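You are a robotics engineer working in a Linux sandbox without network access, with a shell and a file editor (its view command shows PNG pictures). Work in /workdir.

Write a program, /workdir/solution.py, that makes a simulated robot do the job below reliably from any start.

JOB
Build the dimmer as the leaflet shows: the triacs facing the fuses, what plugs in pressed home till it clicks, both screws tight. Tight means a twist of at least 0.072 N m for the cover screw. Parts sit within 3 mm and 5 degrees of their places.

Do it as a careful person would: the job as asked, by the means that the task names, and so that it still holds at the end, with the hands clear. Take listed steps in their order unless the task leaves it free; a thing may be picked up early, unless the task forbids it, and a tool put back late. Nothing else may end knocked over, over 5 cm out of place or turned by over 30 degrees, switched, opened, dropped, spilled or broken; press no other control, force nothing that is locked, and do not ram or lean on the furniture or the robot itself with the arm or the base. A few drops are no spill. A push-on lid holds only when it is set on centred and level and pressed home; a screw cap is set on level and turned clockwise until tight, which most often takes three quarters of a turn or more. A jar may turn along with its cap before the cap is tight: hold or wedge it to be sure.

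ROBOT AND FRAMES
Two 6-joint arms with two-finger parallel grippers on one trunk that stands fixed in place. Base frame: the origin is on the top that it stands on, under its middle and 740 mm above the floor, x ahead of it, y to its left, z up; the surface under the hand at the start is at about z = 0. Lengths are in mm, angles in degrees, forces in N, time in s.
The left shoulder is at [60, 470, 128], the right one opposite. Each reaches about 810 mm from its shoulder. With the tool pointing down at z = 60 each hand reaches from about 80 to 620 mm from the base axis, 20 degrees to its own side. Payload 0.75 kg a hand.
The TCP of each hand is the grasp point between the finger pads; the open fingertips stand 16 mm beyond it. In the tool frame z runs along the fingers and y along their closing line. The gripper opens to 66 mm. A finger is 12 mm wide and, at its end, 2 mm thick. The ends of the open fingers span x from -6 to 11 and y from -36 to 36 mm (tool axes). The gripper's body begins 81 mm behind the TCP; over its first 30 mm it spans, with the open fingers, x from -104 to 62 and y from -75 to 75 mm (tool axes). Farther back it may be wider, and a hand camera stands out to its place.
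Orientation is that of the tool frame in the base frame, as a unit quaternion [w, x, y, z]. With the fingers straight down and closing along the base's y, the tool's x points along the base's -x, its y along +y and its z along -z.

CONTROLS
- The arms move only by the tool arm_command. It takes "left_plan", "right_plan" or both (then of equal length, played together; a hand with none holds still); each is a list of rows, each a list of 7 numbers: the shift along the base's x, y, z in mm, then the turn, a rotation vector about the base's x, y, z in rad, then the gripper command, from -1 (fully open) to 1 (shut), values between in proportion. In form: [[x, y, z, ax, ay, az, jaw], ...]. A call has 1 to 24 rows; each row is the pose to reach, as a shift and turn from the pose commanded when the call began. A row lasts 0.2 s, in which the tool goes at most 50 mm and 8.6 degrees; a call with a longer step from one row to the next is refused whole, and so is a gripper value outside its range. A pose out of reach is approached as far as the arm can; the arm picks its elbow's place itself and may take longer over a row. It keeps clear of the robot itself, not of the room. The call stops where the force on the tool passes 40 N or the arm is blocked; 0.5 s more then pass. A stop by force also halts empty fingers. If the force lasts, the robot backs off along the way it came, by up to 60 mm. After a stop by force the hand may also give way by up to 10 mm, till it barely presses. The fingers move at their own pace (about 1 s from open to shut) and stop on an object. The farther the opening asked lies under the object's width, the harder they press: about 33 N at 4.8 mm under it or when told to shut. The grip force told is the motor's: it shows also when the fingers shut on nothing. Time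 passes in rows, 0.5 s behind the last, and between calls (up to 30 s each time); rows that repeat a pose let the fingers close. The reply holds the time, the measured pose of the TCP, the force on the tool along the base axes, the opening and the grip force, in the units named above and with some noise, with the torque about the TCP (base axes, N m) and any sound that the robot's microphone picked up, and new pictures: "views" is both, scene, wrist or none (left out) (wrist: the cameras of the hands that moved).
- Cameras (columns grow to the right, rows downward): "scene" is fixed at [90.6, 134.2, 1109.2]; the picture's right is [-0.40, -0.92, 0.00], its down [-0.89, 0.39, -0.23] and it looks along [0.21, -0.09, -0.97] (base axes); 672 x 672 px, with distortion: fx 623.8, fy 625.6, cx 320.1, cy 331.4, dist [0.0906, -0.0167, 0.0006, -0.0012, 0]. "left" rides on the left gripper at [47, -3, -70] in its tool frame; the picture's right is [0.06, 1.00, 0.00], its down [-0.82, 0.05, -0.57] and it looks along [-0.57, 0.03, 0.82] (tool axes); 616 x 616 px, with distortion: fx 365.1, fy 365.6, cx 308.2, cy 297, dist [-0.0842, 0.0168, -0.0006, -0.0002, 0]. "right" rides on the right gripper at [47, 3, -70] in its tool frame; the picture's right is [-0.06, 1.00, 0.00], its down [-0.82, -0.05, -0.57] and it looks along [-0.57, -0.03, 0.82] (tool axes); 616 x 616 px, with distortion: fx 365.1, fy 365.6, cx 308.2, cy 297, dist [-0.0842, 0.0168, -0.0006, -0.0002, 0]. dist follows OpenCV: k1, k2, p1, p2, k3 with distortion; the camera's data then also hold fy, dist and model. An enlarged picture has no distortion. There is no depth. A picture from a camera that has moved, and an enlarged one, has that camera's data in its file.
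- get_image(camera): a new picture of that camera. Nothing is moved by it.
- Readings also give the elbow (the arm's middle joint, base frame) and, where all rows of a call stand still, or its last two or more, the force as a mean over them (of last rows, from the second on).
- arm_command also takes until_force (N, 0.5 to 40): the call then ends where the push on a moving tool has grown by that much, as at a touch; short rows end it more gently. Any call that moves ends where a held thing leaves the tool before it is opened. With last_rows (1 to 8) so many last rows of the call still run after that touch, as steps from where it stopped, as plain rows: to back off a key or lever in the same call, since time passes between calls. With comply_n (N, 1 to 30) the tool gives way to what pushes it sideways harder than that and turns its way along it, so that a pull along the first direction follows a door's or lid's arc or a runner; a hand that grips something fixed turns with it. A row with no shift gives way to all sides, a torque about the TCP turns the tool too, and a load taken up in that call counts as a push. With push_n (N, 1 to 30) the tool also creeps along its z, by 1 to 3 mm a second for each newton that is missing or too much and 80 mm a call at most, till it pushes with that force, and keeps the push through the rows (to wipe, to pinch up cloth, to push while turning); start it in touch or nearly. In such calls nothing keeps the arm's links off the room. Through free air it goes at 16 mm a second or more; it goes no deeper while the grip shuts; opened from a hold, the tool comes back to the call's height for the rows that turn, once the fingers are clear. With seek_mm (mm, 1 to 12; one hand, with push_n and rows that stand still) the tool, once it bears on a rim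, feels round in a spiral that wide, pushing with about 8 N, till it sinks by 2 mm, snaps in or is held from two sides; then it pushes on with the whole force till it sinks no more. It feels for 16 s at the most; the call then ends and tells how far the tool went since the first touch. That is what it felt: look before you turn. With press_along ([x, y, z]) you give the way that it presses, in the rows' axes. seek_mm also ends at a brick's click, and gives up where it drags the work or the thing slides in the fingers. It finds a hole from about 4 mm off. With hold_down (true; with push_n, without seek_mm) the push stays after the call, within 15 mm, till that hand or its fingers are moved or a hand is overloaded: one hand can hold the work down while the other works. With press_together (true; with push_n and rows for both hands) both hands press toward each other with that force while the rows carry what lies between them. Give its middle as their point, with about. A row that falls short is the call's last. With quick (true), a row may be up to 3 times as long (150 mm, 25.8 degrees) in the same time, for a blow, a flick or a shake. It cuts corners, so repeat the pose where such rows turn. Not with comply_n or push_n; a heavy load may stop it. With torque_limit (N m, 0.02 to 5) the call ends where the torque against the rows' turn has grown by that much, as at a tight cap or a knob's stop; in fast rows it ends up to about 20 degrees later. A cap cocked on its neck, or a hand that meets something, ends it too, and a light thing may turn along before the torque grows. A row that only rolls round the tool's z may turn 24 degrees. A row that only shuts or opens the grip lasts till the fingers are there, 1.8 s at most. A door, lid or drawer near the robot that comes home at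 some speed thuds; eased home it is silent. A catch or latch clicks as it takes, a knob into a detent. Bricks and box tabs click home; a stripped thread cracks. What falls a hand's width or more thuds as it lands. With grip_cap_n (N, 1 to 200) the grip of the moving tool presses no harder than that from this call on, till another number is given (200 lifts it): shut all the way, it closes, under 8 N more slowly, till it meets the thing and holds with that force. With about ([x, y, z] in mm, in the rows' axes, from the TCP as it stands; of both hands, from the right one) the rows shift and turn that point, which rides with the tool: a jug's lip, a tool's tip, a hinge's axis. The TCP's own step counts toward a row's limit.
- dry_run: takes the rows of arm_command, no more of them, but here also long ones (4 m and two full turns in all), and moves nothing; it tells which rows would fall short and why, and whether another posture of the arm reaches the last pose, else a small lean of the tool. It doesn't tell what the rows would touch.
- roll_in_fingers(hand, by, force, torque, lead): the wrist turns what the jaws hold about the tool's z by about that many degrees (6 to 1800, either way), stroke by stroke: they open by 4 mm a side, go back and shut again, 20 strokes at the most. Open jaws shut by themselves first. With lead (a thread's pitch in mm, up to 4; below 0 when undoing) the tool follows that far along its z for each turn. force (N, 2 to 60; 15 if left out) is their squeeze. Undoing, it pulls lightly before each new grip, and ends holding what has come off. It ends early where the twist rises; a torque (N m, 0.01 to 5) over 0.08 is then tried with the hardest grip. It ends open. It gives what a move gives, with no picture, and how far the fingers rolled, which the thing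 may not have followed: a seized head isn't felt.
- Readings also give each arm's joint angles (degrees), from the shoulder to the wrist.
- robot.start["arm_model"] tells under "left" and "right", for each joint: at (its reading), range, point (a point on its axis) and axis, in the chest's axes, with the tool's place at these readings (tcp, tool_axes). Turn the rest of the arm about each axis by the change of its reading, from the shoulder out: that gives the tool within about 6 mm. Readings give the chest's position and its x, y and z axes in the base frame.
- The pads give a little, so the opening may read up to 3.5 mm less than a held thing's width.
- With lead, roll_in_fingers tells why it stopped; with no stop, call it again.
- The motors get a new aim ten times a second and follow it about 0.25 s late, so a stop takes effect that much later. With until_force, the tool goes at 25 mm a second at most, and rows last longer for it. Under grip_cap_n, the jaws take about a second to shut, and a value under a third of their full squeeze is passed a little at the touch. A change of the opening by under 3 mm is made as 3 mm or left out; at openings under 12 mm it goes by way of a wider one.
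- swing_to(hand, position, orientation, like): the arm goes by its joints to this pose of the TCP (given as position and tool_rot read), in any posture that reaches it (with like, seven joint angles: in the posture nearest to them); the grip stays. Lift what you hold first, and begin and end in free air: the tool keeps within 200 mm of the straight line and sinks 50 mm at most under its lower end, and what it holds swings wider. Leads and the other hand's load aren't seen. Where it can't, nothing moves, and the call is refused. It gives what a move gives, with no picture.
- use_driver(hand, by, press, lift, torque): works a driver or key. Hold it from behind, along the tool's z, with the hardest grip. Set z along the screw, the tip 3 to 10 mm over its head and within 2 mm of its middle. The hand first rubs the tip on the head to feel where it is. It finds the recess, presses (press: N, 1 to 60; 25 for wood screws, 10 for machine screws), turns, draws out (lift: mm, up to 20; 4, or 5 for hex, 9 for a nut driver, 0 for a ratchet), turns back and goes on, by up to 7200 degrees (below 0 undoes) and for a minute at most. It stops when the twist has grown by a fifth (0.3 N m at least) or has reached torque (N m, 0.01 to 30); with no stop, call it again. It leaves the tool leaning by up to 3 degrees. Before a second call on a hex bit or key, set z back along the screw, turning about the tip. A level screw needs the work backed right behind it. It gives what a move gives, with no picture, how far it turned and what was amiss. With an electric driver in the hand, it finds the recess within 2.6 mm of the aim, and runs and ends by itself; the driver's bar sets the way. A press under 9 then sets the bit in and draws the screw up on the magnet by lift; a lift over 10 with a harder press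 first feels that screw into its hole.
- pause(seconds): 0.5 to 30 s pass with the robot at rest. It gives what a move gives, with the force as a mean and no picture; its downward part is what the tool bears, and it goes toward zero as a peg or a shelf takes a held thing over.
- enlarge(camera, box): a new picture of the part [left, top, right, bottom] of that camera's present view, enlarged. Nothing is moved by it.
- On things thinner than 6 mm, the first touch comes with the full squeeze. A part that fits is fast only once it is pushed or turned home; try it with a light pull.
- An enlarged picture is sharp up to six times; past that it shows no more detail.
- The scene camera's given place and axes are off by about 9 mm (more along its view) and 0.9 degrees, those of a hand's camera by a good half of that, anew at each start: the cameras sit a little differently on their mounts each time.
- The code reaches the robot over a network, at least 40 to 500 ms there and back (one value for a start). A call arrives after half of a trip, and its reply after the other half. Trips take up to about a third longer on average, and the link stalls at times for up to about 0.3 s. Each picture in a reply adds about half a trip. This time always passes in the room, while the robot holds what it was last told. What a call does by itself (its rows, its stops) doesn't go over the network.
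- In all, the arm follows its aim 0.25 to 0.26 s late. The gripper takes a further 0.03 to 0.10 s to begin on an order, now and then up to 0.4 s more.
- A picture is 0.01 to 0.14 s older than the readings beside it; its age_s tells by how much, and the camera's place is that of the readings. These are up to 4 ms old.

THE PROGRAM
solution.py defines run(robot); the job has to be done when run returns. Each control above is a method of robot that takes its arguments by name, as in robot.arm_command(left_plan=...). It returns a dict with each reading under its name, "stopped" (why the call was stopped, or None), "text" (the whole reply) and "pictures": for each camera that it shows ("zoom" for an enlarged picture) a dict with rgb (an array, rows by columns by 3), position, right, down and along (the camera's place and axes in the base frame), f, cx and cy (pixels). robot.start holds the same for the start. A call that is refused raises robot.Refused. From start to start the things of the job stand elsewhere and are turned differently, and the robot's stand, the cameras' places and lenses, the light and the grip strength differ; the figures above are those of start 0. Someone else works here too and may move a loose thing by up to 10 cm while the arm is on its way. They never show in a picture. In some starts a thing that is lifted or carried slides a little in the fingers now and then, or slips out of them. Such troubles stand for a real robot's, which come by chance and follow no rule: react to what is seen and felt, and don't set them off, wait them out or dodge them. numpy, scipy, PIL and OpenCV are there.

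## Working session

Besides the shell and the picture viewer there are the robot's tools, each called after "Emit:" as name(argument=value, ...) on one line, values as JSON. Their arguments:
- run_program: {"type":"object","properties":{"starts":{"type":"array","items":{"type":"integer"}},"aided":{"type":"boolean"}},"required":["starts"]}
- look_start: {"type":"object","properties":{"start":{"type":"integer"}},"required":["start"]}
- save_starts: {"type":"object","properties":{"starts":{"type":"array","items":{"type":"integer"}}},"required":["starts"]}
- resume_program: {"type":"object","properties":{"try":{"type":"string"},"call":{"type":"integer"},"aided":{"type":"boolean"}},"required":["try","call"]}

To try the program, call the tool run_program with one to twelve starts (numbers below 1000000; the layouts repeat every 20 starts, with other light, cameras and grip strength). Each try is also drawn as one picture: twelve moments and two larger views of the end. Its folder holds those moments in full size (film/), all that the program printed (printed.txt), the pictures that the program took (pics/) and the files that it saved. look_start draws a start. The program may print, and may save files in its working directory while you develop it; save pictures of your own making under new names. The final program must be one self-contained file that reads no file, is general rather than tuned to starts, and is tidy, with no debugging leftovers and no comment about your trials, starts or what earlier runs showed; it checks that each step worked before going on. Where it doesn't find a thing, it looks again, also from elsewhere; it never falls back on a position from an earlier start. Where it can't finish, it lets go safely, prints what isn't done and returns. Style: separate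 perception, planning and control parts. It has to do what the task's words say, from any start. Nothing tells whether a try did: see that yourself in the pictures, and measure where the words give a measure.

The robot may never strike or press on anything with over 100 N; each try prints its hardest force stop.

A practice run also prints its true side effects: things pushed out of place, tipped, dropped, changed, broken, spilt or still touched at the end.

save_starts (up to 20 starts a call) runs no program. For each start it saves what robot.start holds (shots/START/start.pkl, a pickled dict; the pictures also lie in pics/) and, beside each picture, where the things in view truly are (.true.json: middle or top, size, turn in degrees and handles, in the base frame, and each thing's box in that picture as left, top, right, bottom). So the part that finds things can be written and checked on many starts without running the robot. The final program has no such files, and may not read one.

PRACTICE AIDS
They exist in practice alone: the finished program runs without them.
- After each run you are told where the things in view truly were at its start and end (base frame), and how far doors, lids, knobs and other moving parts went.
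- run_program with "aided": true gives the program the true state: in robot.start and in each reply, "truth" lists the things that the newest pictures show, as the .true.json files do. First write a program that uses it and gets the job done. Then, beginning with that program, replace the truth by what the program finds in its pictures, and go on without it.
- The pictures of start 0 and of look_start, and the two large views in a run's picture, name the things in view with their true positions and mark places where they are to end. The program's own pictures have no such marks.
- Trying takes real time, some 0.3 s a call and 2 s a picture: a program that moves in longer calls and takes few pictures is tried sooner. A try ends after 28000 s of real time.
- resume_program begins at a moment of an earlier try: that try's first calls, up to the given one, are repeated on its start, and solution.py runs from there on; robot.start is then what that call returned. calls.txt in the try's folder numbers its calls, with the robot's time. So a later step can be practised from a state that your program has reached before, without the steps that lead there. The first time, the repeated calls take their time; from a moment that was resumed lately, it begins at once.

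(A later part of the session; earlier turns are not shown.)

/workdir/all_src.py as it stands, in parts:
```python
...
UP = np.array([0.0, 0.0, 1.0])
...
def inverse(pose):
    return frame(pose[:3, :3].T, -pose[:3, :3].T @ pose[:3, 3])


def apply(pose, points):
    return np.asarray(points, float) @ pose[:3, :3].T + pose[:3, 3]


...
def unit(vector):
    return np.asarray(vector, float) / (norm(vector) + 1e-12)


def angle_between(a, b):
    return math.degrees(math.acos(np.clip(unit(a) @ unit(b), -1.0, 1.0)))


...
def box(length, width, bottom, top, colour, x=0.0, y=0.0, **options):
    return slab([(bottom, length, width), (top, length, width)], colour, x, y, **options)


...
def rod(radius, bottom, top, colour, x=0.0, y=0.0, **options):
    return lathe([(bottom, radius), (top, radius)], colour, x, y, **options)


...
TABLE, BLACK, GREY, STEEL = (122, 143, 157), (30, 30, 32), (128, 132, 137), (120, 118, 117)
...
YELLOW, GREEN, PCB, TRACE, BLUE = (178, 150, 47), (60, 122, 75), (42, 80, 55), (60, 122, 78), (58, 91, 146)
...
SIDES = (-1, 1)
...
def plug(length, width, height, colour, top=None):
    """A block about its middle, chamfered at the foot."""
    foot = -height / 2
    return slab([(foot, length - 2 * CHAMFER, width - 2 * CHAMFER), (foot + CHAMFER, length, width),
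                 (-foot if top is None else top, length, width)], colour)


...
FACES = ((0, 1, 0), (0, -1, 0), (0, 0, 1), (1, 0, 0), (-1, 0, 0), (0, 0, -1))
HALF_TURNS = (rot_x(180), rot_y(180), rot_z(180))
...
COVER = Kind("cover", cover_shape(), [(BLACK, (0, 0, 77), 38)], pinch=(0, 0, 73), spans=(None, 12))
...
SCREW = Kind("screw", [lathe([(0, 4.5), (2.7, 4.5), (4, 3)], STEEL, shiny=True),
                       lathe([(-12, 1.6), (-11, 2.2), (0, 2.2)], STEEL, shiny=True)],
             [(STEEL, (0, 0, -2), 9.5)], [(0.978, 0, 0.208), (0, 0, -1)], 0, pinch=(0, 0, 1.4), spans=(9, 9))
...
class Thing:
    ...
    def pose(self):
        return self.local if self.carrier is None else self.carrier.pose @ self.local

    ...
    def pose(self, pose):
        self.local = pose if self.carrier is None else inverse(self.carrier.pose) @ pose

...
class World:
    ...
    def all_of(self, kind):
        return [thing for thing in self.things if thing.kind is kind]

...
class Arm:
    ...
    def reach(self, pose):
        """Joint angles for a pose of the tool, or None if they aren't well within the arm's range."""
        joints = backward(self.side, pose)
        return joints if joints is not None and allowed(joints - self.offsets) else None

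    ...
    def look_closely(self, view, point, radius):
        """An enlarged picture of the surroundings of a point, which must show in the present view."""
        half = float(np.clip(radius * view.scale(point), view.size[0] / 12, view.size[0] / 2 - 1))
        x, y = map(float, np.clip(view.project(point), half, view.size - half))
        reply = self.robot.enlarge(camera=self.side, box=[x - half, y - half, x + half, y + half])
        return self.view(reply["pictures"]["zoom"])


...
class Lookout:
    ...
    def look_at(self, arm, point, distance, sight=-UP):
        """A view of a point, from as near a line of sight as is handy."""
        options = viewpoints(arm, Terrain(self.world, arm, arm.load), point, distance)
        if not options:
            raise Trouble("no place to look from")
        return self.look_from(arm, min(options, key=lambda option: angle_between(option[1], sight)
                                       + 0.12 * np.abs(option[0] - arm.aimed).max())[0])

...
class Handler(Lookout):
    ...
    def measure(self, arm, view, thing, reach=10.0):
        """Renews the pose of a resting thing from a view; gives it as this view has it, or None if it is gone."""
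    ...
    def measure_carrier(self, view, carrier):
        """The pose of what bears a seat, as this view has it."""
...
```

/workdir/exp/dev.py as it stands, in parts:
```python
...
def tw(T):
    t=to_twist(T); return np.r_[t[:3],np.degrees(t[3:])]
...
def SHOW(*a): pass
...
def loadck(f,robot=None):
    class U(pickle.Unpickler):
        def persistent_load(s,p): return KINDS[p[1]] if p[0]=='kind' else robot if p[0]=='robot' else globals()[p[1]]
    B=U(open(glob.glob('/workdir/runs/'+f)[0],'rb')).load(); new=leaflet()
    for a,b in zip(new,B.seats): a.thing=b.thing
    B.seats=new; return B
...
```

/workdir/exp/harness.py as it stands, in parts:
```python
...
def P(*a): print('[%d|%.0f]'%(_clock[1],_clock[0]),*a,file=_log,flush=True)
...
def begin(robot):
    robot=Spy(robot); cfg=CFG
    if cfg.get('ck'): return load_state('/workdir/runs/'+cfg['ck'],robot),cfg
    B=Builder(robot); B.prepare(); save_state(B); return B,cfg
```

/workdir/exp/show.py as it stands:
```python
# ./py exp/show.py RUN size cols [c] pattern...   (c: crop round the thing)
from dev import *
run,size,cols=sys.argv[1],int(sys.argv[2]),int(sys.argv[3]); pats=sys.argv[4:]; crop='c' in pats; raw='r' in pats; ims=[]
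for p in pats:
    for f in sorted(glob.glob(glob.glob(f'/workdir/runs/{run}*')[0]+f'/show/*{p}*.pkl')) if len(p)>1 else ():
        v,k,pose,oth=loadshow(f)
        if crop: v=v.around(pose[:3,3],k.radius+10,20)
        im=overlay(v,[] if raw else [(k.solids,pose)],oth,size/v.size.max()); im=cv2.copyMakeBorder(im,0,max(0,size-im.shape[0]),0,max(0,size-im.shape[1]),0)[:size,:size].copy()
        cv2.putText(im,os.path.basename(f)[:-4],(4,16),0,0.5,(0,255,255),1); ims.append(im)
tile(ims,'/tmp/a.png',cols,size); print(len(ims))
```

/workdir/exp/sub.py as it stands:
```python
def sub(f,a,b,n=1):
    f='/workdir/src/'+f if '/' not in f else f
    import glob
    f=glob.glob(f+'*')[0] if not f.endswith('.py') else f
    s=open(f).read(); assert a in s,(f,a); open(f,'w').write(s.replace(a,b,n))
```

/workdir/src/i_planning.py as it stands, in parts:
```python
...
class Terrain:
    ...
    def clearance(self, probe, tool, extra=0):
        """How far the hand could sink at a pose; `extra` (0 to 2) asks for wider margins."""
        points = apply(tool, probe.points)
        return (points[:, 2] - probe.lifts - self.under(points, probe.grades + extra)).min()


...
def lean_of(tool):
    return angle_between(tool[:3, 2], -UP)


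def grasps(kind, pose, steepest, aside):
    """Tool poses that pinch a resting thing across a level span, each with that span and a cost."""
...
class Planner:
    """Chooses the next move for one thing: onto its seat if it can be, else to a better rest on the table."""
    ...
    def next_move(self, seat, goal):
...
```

```bash
cd /workdir && ./lg 026 "at grasp|gripped" | head -190; ./py exp/show.py 026 420 4 c twins; ls runs/026_start0/film runs/026_start0/show
```

```text
[393|0] SEAT 10 terminal block
[393|0] MOVE terminal block [115.59 58.48 7.] cost 0 lean 0 0 [120. 80. 7.]
[395|908] measure terminal block 1.0 178 0.91 [0.02 0.04 -0.05] [-0.56 -1.03 0.23]
[396|908] twins [152.2 -33.61 -103.9 66.24]
[402|923] held terminal block 0.86 243 [-0.17 -0.07 0. 0. 0.06 0.04]
[404|928] down [0.13 0.79 -0.32 -0.01 0. 0.14] [0.3 -0.6 5.8]
[406|932] MOVE terminal block [140.61 227.04 7.] cost 11 lean 45 45 [140. 180. 10.5]
[409|940] measure terminal block 0.92 180 0.92 [0.02 0.01 0.28] [0.51 -1.05 -0.35]
[410|940] twins [123.04 14.12 -22.07 74.]
[420|967] held terminal block 0.93 174 [0.54 -0.06 -0.39 -0.16 0.05 -0.01]
[422|972] down [0.2 0.27 0.34 0.01 0.13 -0.12] [0.4 0.2 4.1]
[424|976] MOVE terminal block [140. 180. 10.5] cost 0 lean 0 0 True
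[426|980] measure terminal block 1.0 106 0.9 [0.16 0. 0.17] [0.03 0.15 0.01]
[427|980] twins [73.07 -11.84 21.13 117.93]
[427|980] MOVE terminal block [140.03 180.15 10.5] cost 0 lean 0 0 True
[429|985] measure terminal block 0.99 153 0.9 [0.11 0.01 0.01] [-0.1 -0.11 -0.27]
[436|1001] held terminal block 0.56 115 [0.48 -0.05 -0.02 -0.16 -0.04 -0.2]
[436|1001] carrier base 0.66 328 [-0.11 -0.18 0.46 0.06 0.29 0.03]
[438|1007] lowered -0.8 [0.47 -0.43 0.32] [0.2 -1.2 7.]
[439|1009] pressed 12 [-0.1 0.1 -0.2] [-1.13 0.93 13.26]
[440|1011] arm_command heard: snap
[440|1011] pressed 20 [-0.3 0.11 -1.08] [0.41 -0.73 18.48]
[441|1013] HOME
[444|1017] carrier base 0.65 339 [0.06 0.17 -0.32 0.02 0.03 -0.09]
[444|1017] seated 0.73 [0.5 -0.6 2.72 0.98 1.13 0.29]
[444|1017] CHECKPOINT 444
[444|1017] SEAT 11 terminal block
[444|1017] MOVE terminal block [120. 80. 7.] cost 21 lean 50 40 [120. 60. 10.5]
[447|1027] measure terminal block 0.92 180 0.91 [0.07 0.01 0.2] [0.7 -1.17 0.13]
[448|1027] twins [116.25 10.96 -13.59 74.]
[456|1048] held terminal block 0.75 130 [0.58 -0.06 -0.11 0.12 0.18 -0.21]
[458|1053] down [1.01 0.8 0.89 0. 0.48 -0.03] [-2.3 6.7 4.4]
[460|1057] MOVE terminal block [120. 60. 10.5] cost 0 lean 0 0 True
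[464|1068] measure terminal block 1.0 152 0.89 [0.02 0.03 0.03] [-0.66 1.62 -0.06]
[465|1068] twins [118.43 23.68 1.11 73.2]
[473|1090] held terminal block 0.56 116 [0.7 -0.06 0.09 -0.14 -0.27 -0.16]
[473|1090] carrier base 0.64 276 [-0.04 -0.19 -0.89 0.11 0.12 -0.05]
[478|1104] lowered -0.8 [0.21 -0.48 2.1] [-0.6 -0.1 10.9]
[479|1106] pressed 12 [0. -0.11 -0.21] [-0.94 0.43 14.61]
[480|1108] arm_command heard: snap
[480|1108] pressed 20 [0.01 -0.09 -1.4] [1.29 -2.75 23.51]
[481|1110] HOME
[484|1114] carrier base 0.68 323 [0.43 -0.11 0.06 0.15 0.05 -0.]
[484|1114] seated 0.74 [0.05 -0.38 1.79 0.65 0.75 0.07]
[484|1114] CHECKPOINT 484
[484|1114] SEAT 12 cover
[484|1114] MOVE cover [454.98 461.18 -0.01] cost 8 lean 0 0 True
[487|1121] carrier base 0.86 221 [-0.23 0.16 -0.03 0.03 -0.11 0.17]
[489|1127] measure cover 0.71 643 0.94 [-0.01 0.52 0.15] [-0.18 -0.03 -1.4]
[498|1147] held cover 0.64 575 [0.5 -0.49 0.58 -0.6 0.06 -0.21]
[502|1158] lowered 14.0 [0.6 0.01 14.44] [0.1 -1. 1.4]
[503|1161] lowered -0.8 [0.78 -0.01 0.23] [0.8 -0.4 1.8]
[503|1161] HOME
[506|1165] seated 0.7 [-0.83 -0.22 -1.76 -0.61 -0.08 -0.06]
[506|1165] CHECKPOINT 506
5
runs/026_start0/film:
00_366s.png
01_407s.png
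02_453s.png
03_503s.png
04_561s.png
05_625s.png
06_697s.png
07_774s.png
08_860s.png
09_956s.png
10_1065s.png
11_1166s.png

runs/026_start0/show:
0395_001_measure.pkl
0396_002_twins.pkl
0402_003_held.pkl
0409_004_measure.pkl
0410_005_twins.pkl
0420_006_held.pkl
0426_007_measure.pkl
0427_008_twins.pkl
0429_009_measure.pkl
0436_010_held.pkl
0436_011_carrier.pkl
0444_012_carrier.pkl
0444_013_seated.pkl
0447_014_measure.pkl
0448_015_twins.pkl
0456_016_held.pkl
0464_017_measure.pkl
0465_018_twins.pkl
0473_019_held.pkl
0473_020_carrier.pkl
0484_021_carrier.pkl
0484_022_seated.pkl
0487_023_carrier.pkl
0489_024_measure.pkl
0498_025_held.pkl
0506_026_seated.pkl
```

View /tmp/a.png

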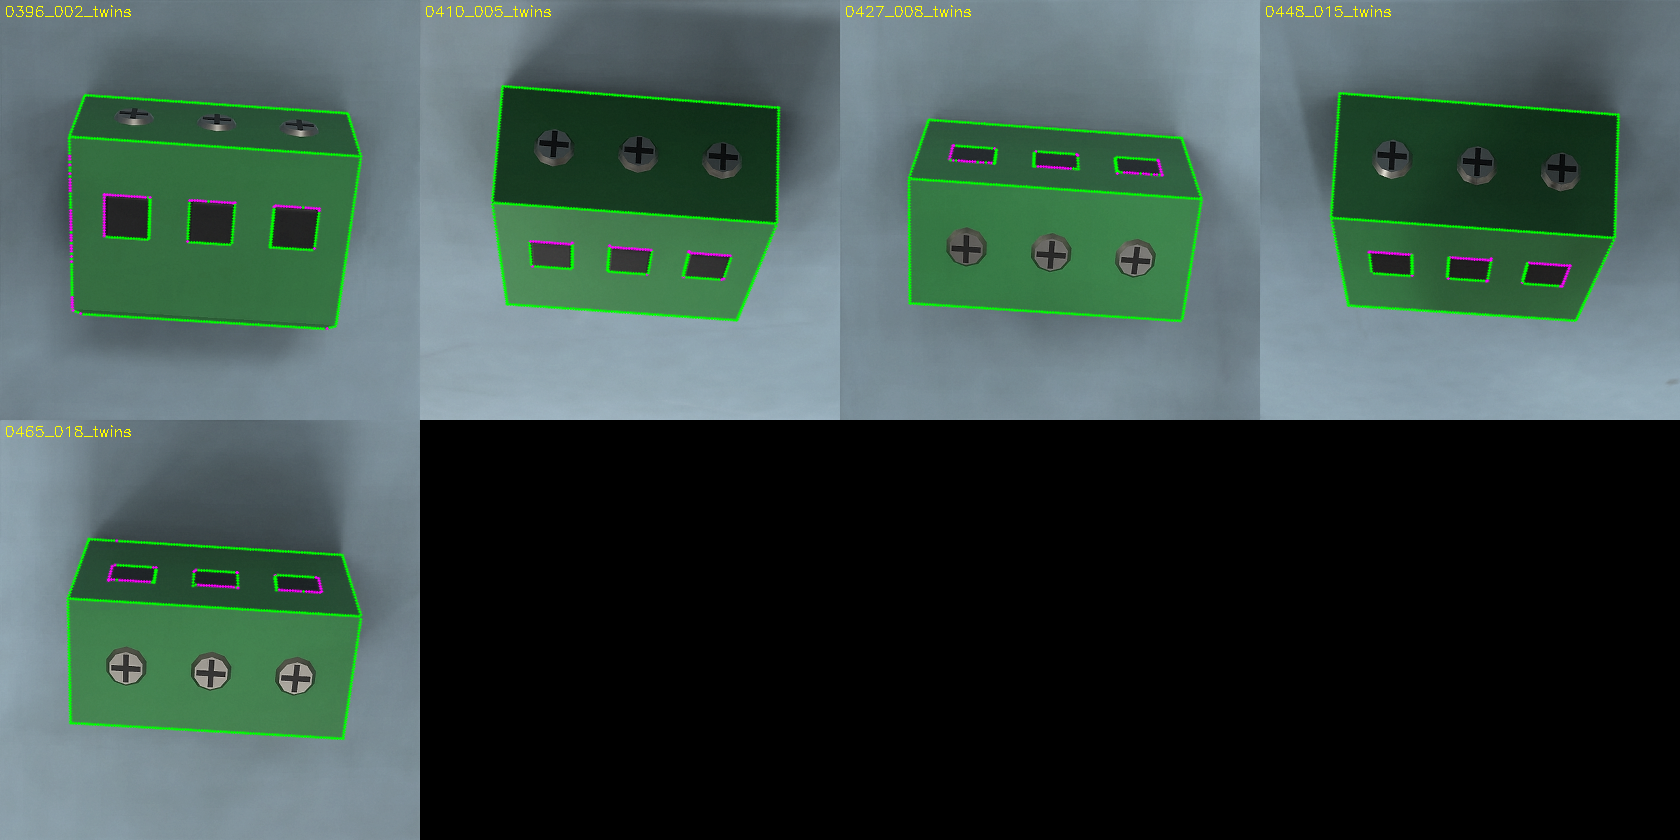

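```bash
cd /workdir && ./py exp/show.py 026 600 3 r 0484_022 0487 0506 0498 0444_013 0473_019
```

```text
6
```

View /tmp/a.png

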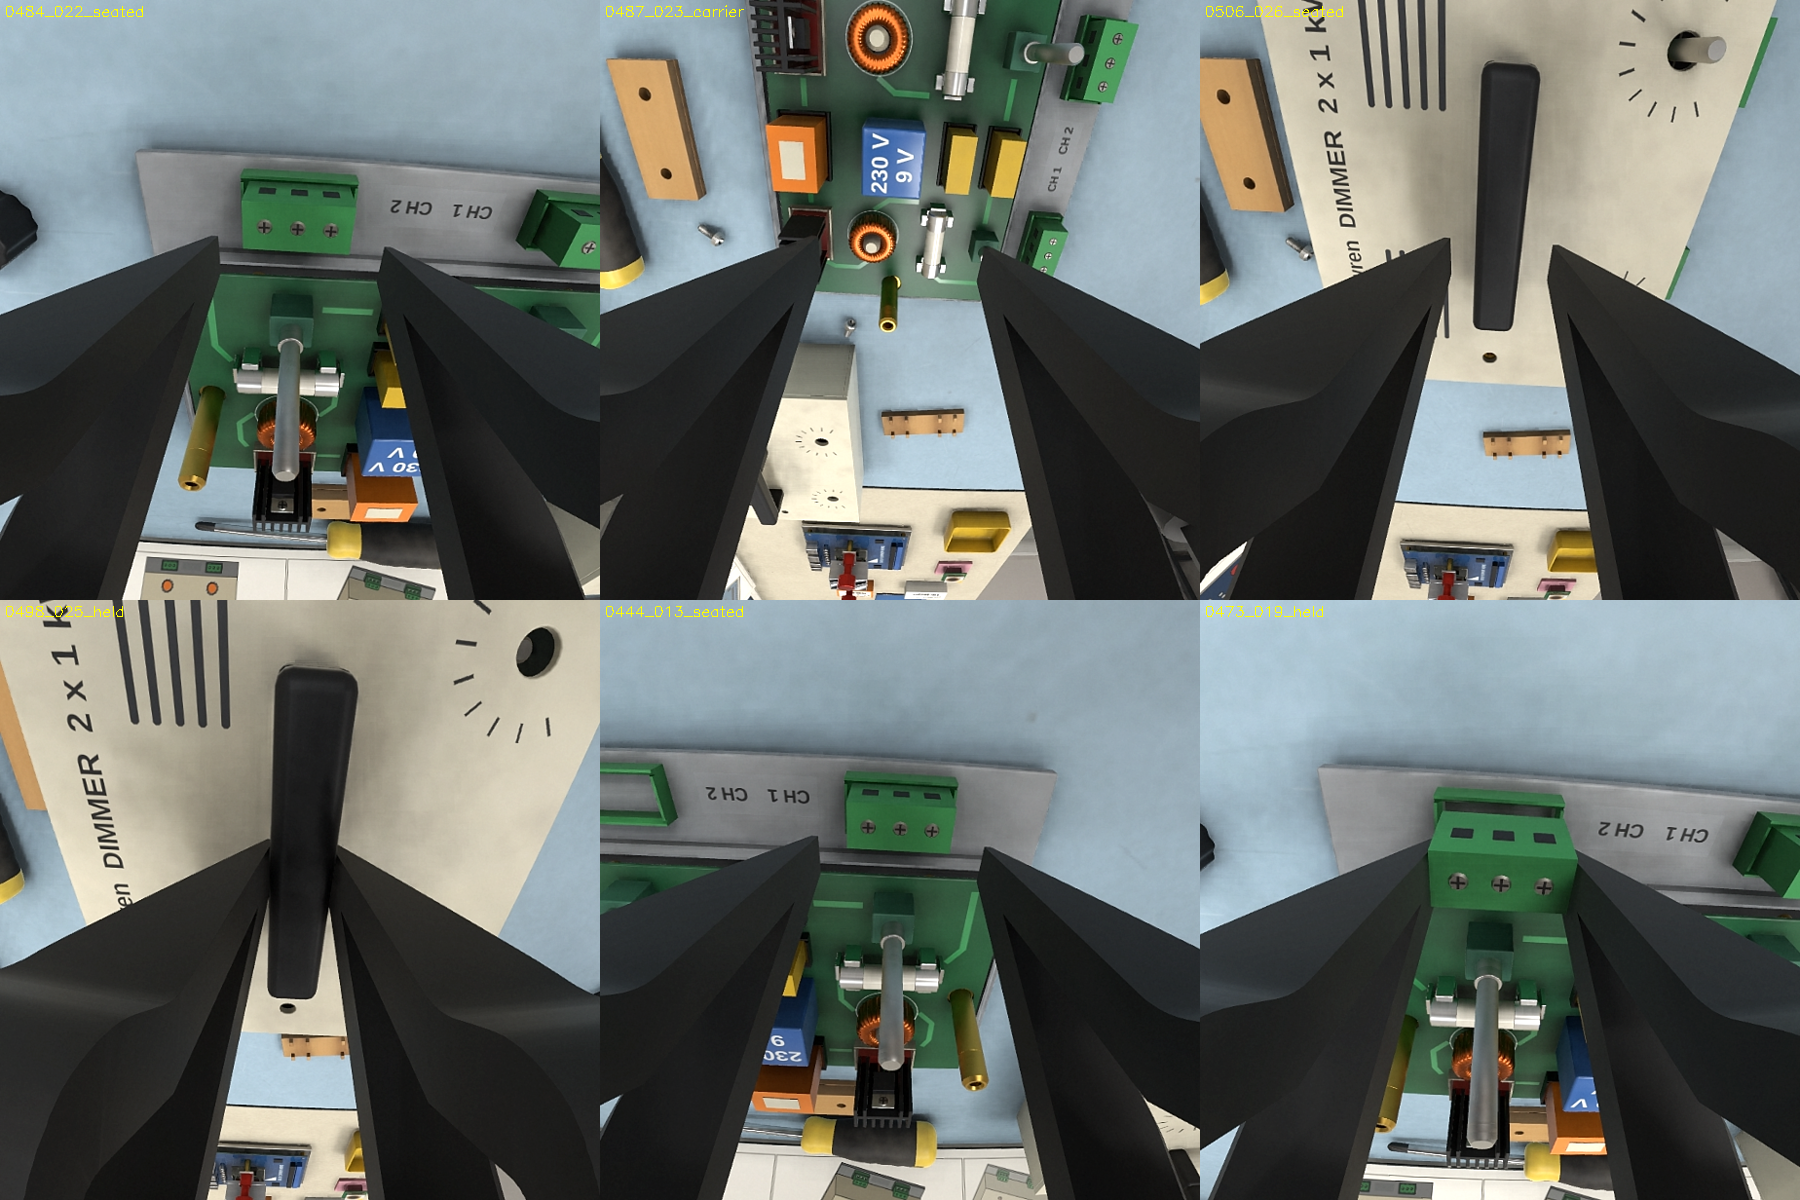

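```bash
cd /workdir && ./py - <<'E'
from sub import sub
sub('c_',"""    windows = [box(4.8, 0.4, -0.2, 4.6, BLACK, x, -7, solid=False) for x in (-9, 0, 9)]
    return [plug(30, 14, 21, GREEN), *windows]""","""    windows = [box(4.8, 0.2, 0.0, 4.8, BLACK, x, s * 7, solid=False) for x in (-9, 0, 9) for s in SIDES]
    screws = [rod(2.3, 10.4, 10.7, STEEL, x, solid=False, shiny=True) for x in (-9, 0, 9)]
    return [plug(30, 14, 21, GREEN), *windows, *screws]""")
sub('c_',"""[FACES[k] for k in (1, 0, 2, 3, 4, 5)], twins=HALF_TURNS,""","""[FACES[k] for k in (0, 2, 3, 5)], 2, twins=HALF_TURNS[:1],""")
E
./res 026_start0 506 13; ./py - <<'E'
from dev import *
B=loadck('026_start0/ck_506.pkl'); arm=B.left
for i in (13,14,15,16):
  seat=B.seats[i]; car=B.world.all_of(COVER)[0]
  for th in B.world.all_of(seat.kind):
    try:
        m=Planner(B.world,(arm,),th).next_move(seat,car.pose@seat.pose)
        print(i,th.pose[:3,3],m.cost,lean_of(th.pose@inverse(m.hold)),lean_of(m.target@inverse(m.hold)),m.final,m.opening,tw(m.hold))
    except Trouble as e: print(i,th.pose[:3,3],e)
E
```

```text
13 [471.7  271.77   4.44] 4.370716555946306 10.00000000064994 9.998444360670987 False 23 [ 1.81  0.   13.28  0.   92.01  0.  ]
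13 [388.54 338.52   4.44] 6.0033970119582065 20.000000000314866 20.000150834858825 False 23 [ 1.23 -0.   13.51  0.   82.01  0.  ]
14 [471.7  271.77   4.44] 4.370716555946306 10.00000000064994 9.998444360670987 False 23 [ 1.81  0.   13.28  0.   92.01  0.  ]
14 [388.54 338.52   4.44] 6.0033970119582065 20.000000000314866 20.000150834858825 False 23 [ 1.23 -0.   13.51  0.   82.01  0.  ]
15 [287.8   54.34   8.99] 0.00039195177628539087 0.00011459347208369784 0.0012606672599348443 True 38.6 [  3.6    0.    11.   115.69 137.88   0.  ]
15 [270.74 -37.09   8.99] 0.5962062555445645 0.00011459665254114654 0.0028848429098488936 True 38.6 [  3.6    0.    11.   166.29 -68.88   0.  ]
16 [287.8   54.34   8.99] 0.00039195177628539087 0.00011459347208369784 0.0012606672599348443 True 38.6 [  3.6    0.    11.   115.69 137.88   0.  ]
16 [270.74 -37.09   8.99] 0.5959761368203503 0.00011459665254114654 0.00211778049580187 True 38.6 [  3.6    0.    11.   166.29 -68.88   0.  ]
```

```bash
cd /workdir && ./py - <<'E'
from dev import *
B=loadck('026_start0/ck_506.pkl'); arm=B.left; car=B.world.all_of(COVER)[0]
for th in B.world.all_of(SCREW):
    print(th.pose)
    pl=Planner(B.world,(arm,),th)
    for tool,span,cost in grasps(SCREW,th.pose,55,0):
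        hold=inverse(tool)@th.pose
        ang=angle_between(hold[:3,2],(0,0,-1))
        if ang<50:
            j=arm.reach(tool); print(round(lean_of(tool)),round(ang),j, pl.terrain(arm).clearance(pl.probe(16),tool).round(1), hold[:3,3])
E
```

```text
[[  0.19   0.4   -0.9  471.7 ]
 [ -0.08   0.92   0.39 271.77]
 [  0.98  -0.     0.21   4.44]
 [  0.     0.     0.     1.  ]]
30 48 None -40.6 [ 2.99 -0.   14.79]
35 43 None -42.9 [ 2.59 -0.   14.84]
40 38 None -47.1 [ 2.2   0.   14.79]
45 33 None -60.3 [ 1.86  0.   14.68]
50 28 None -73.5 [ 1.57  0.   14.49]
55 23 None -86.7 [ 1.34  0.   14.26]
30 48 None -35.1 [ 4.21 -0.   14.79]
35 43 None -38.8 [ 4.61  0.   14.84]
40 38 None -41.1 [ 5.    0.   14.79]
45 33 None -44.6 [ 5.34  0.   14.68]
50 28 None -53.2 [ 5.63 -0.   14.49]
[[  0.05  -0.97  -0.25 388.54]
 [  0.2    0.26  -0.95 338.52]
 [  0.98  -0.     0.21   4.44]
 [  0.     0.     0.     1.  ]]
30 48 [-38.35  20.22 111.65  30.53  64.54  49.16] -48.2 [ 2.99  0.   14.79]
35 43 [-40.42  22.39 110.45  33.95  67.93  45.56] -61.0 [ 2.59  0.   14.84]
40 38 [-42.3   24.75 109.18  37.01  71.43  42.41] -74.1 [ 2.2   0.   14.79]
45 33 [-43.99  27.28 107.86  39.76  75.01  39.65] -87.3 [ 1.86  0.   14.68]
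50 28 [-45.49  29.94 106.49  42.27  78.64  37.24] -100.5 [ 1.57  0.   14.49]
55 23 [-46.79  32.71 105.08  44.57  82.3   35.14] -113.7 [ 1.34  0.   14.26]
30 48 [ -37.49   19.41  112.1    30.75   64.52 -130.03] -47.0 [ 4.21  0.   14.79]
35 43 [ -39.64   21.51  110.93   34.2    67.94 -133.68] -54.9 [ 4.61 -0.   14.84]
40 38 [ -41.59   23.81  109.69   37.28   71.47 -136.88] -63.1 [ 5.   -0.   14.79]
45 33 [ -43.35   26.27  108.38   40.04   75.09 -139.67] -71.6 [ 5.34  0.   14.68]
50 28 [ -44.92   28.88  107.03   42.55   78.76 -142.11] -80.2 [ 5.63  0.   14.49]
```

Emit:
resume_program(try="026_start0", call=506)

```text
start 0: the program ran to its end; ended at 1240 s after 31 calls; force stops 0; side effects: none; picture: runs/027_start0/film.png
truly, at the start (base frame, mm): dimmer board middle [445.0, -14.0, 31.0], turned 86.0 degrees; ring choke middle [222.0, 264.0, 7.0], turned -60.0 degrees; ring choke middle [210.0, 330.0, 7.0], turned -109.0 degrees; dimmer cover middle [462.0, 466.0, 41.0], turned -88.0 degrees; cartridge fuse middle [310.0, 454.0, 11.0], turned -84.0 degrees; triac module middle [217.0, 506.0, 9.0], turned -43.0 degrees; yellow capacitor middle [203.0, 120.0, 6.0], turned 137.0 degrees; terminal block middle [150.0, 230.0, 7.0], turned 82.0 degrees; black knob middle [282.0, -33.0, 9.0], turned 52.0 degrees; cover screw middle [398.0, 347.0, 3.0], turned 127.0 degrees; cartridge fuse middle [354.0, 459.0, 11.0], turned -84.0 degrees; triac module middle [329.0, 383.0, 9.0], turned -122.0 degrees; yellow capacitor middle [495.0, 327.0, 6.0], turned -44.0 degrees; terminal block middle [126.0, 61.0, 7.0], turned -120.0 degrees; black knob middle [299.0, 58.0, 9.0], turned -83.0 degrees; cover screw middle [484.0, 275.0, 3.0], turned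 21.0 degrees
truly, at the end (base frame, mm): dimmer board middle [369.0, 215.0, 47.0], turned -90.0 degrees; dimmer cover middle [370.0, 215.0, 49.0], turned -90.0 degrees; black knob middle [282.0, -33.0, 9.0], turned 52.0 degrees; cover screw middle [398.0, 347.0, 3.0], turned 127.0 degrees; terminal block middle [283.0, 168.0, 19.0], turned 90.0 degrees; black knob middle [299.0, 58.0, 9.0], turned -83.0 degrees; cover screw middle [373.0, 298.0, 63.0], turned 154.0 degrees; dimmer chassis middle [356.0, 215.0, 29.0], turned -90.0 degrees; screw rack middle [497.0, 215.0, 6.0], turned -90.0 degrees; fuse rest middle [331.0, 458.0, 5.0], turned -83.0 degrees; cross screwdriver middle [547.0, 203.0, 15.0], turned -90.0 degrees; triac test rig middle [375.0, -500.0, 30.0], turned -90.0 degrees; green plug middle [280.0, -343.0, 6.0], turned -90.0 degrees; leaflet middle [689.0, 215.0, 133.0], turned -90.0 degrees; green lead middle [378.0, -324.0, 3.0]; green plug middle [280.0, -305.0, 6.0], turned -90.0 degrees
```

```bash
cd /workdir && ./lg 027 | head -70; ./py exp/show.py 027 400 4 c measure held seated
```

```text
[506|0] SEAT 13 screw
[506|0] MOVE screw [471.7 271.77 4.44] cost 4 lean 10 10 [480. 380. 4.44]
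[509|1174] measure screw 0.76 31 0.81 [0. 0.01 -6.53] [0.48 -0.65 -0.18]
[511|1180] at grasp [0.9 0.36 -0.41 0.19 0.5 -0.06] [1.3 -0.1 2.5]
[512|1181] gripped 7.7 9 33.0
[515|1188] held screw 0.78 36 [-0.13 -0.05 0.09 -0. 0.81 -0.01]
[517|1193] down [-0.77 0.45 -0.29 0.15 0.06 0.] [-0.5 -0.2 4.9]
[519|1197] MOVE screw [480. 380. 4.44] cost 34 lean 35 43 True
[522|1203] measure screw 0.65 33 0.66 [-0.01 0.04 -1.18] [1.38 1.23 -0.23]
[526|1214] at grasp [-1.46 0.24 -0.43 -0.29 -0.12 -0.24] [0.2 -0.5 2.6]
[527|1215] gripped 7.7 9 33.3
[531|1227] held screw 0.73 30 [-4.33 -0.59 9.34 1.09 29.97 0.82]
[531|1227] carrier cover 0.63 509 [1.09 -0.02 -1.65 0.07 -0.16 -0.18]
[534|1236] lowered -0.8 [0. -0.08 -1.24] [0. -0.7 3.5]
[534|1236] HOME
[537|1240] carrier cover 0.68 582 [0.03 0. -1.67 -0.31 -0.27 0.15]
[537|1240] seated 0.0 [0.19 -1.55 -11.34 -1.36 0.51 0.5]
[537|1240] CHECKPOINT 537
5
```

View /tmp/a.png

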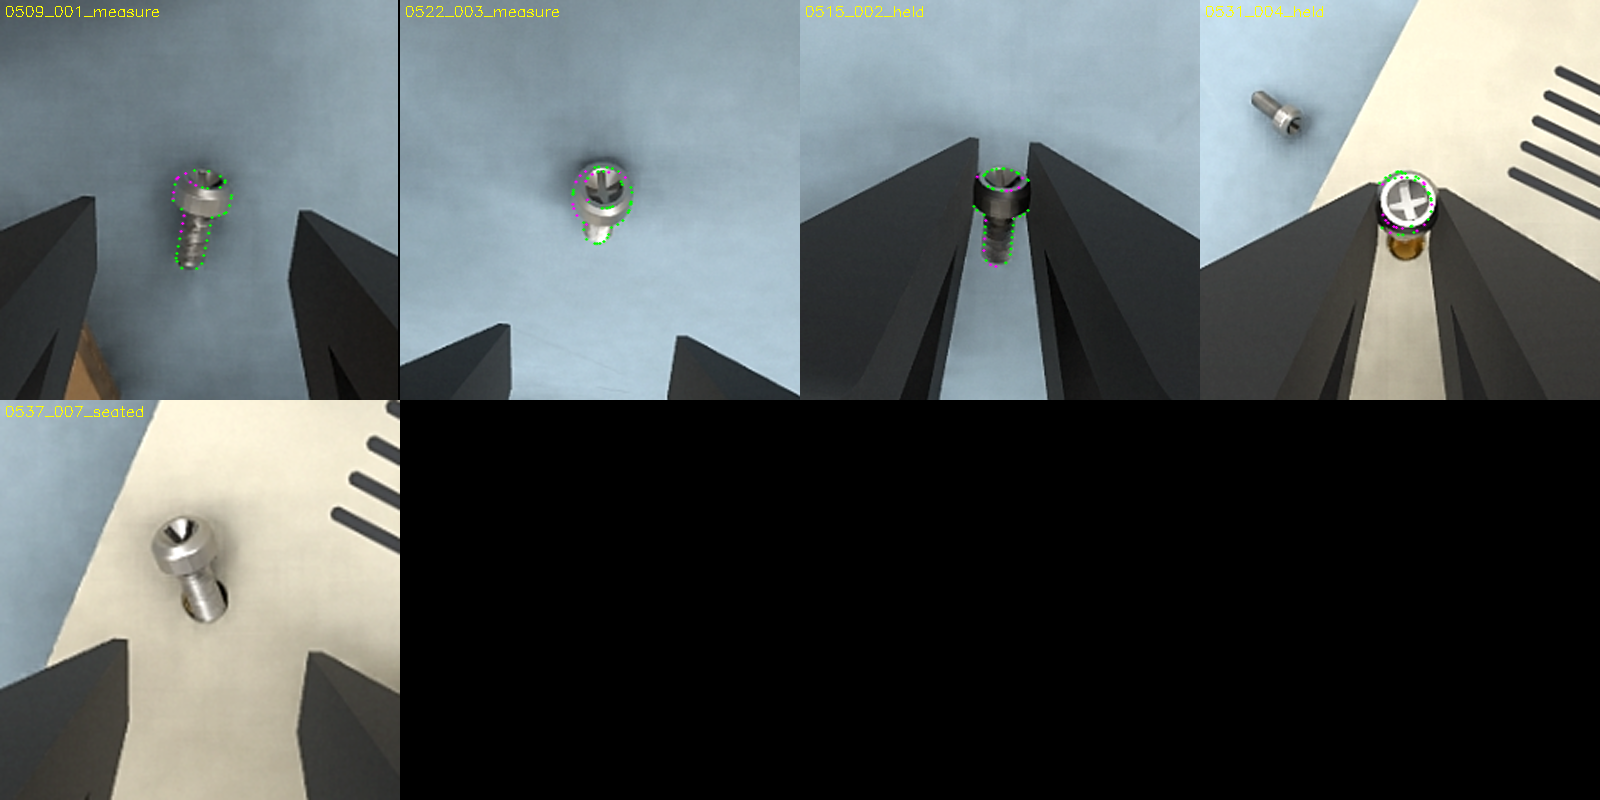

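```bash
cd /workdir && cat > exp/e20.py <<'E'
def run(robot):
    try:
        B,cfg=begin(robot); arm=B.left
        th=[t for t in B.world.all_of(SCREW) if t.carrier is None][0]
        car=B.world.all_of(COVER)[0]
        ax=th.pose[:3,2]
        for sight in (-UP, unit(-UP-ax*0.9), unit(-UP+0.8*np.cross(ax,UP)),unit(-UP-0.8*np.cross(ax,UP))):
            try: v=B.look_at(arm,th.pose[:3,3],135,sight)
            except Trouble: continue
            B.measure(arm,v,th); z=arm.look_closely(v,apply(th.pose,(0,0,-4)),13); SHOW('zoom',z,SCREW,th.pose,[])
        for s,y in ((1,0),(1,-50)):
            p=apply(car.pose,(80 if y==0 else 47,y,54))
            for sight in (-UP, unit((0,1,-1))):
                v=B.look_at(arm,p,135,sight); pose=B.measure_carrier(v,car); z=arm.look_closely(v,p,14); SHOW('zoom',z,COVER,pose,[])
    except Exception: P(traceback.format_exc())
E
./res 027_start0 537 13 e20
```

```text
(no output)
```

Emit:
resume_program(try="027_start0", call=537)

```text
start 0: the program ran to its end; ended at 1295 s after 34 calls; force stops 0; side effects: none; picture: runs/028_start0/film.png
truly, at the start (base frame, mm): dimmer board middle [445.0, -14.0, 31.0], turned 86.0 degrees; ring choke middle [222.0, 264.0, 7.0], turned -60.0 degrees; ring choke middle [210.0, 330.0, 7.0], turned -109.0 degrees; dimmer cover middle [462.0, 466.0, 41.0], turned -88.0 degrees; cartridge fuse middle [310.0, 454.0, 11.0], turned -84.0 degrees; triac module middle [217.0, 506.0, 9.0], turned -43.0 degrees; yellow capacitor middle [203.0, 120.0, 6.0], turned 137.0 degrees; terminal block middle [150.0, 230.0, 7.0], turned 82.0 degrees; black knob middle [282.0, -33.0, 9.0], turned 52.0 degrees; cover screw middle [398.0, 347.0, 3.0], turned 127.0 degrees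; cartridge fuse middle [354.0, 459.0, 11.0], turned -84.0 degrees; triac module middle [329.0, 383.0, 9.0], turned -122.0 degrees; yellow capacitor middle [495.0, 327.0, 6.0], turned -44.0 degrees; terminal block middle [126.0, 61.0, 7.0], turned -120.0 degrees; black knob middle [299.0, 58.0, 9.0], turned -83.0 degrees; cover screw middle [484.0, 275.0, 3.0], turned 21.0 degrees
truly, at the end (base frame, mm): dimmer board middle [369.0, 215.0, 47.0], turned -90.0 degrees; dimmer cover middle [370.0, 215.0, 49.0], turned -90.0 degrees; terminal block middle [283.0, 262.0, 19.0], turned -90.0 degrees; black knob middle [282.0, -33.0, 9.0], turned 52.0 degrees; cover screw middle [398.0, 347.0, 3.0], turned 127.0 degrees; terminal block middle [283.0, 168.0, 19.0], turned 90.0 degrees; black knob middle [299.0, 58.0, 9.0], turned -83.0 degrees; cover screw middle [373.0, 298.0, 63.0], turned 154.0 degrees; dimmer chassis middle [356.0, 215.0, 29.0], turned -90.0 degrees; screw rack middle [497.0, 215.0, 6.0], turned -90.0 degrees; cross screwdriver middle [547.0, 203.0, 15.0], turned -90.0 degrees; triac test rig middle [375.0, -500.0, 30.0], turned -90.0 degrees; black plug middle [280.0, -151.0, 6.0], turned -90.0 degrees; green plug middle [280.0, -343.0, 6.0], turned -90.0 degrees; black lead middle [378.0, -170.0, 3.0]; green lead middle [378.0, -324.0, 3.0]
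```

```bash
cd /workdir && ./lg 028 | head -70; ./py exp/show.py 028 450 4 zoom
```

```text
[540|1245] measure screw 0.81 30 0.77 [-0.01 0. -0.92] [0.58 -0.13 0.]
[545|1255] measure screw 0.92 36 0.84 [-0.01 0. -1.07] [-0.21 0.38 -0.32]
[549|1260] measure screw 0.78 29 0.7 [-0. 0. 0.87] [0.69 -0.04 0.04]
[553|1266] measure screw 0.7 23 0.71 [0. -0. -0.07] [-0.64 0.07 0.1]
[558|1278] carrier cover 0.73 588 [-0.78 -0.2 -2.02 -0.38 0.35 -0.08]
[562|1283] carrier cover 0.74 666 [0.23 -0.25 -2.25 -0.16 0.13 0.26]
[566|1288] carrier cover 0.69 455 [0.1 0.31 -1.43 -0.06 0.14 -0.21]
[570|1293] carrier cover 0.64 468 [0.2 0.33 -1.92 0.05 -0. -0.03]
8
```

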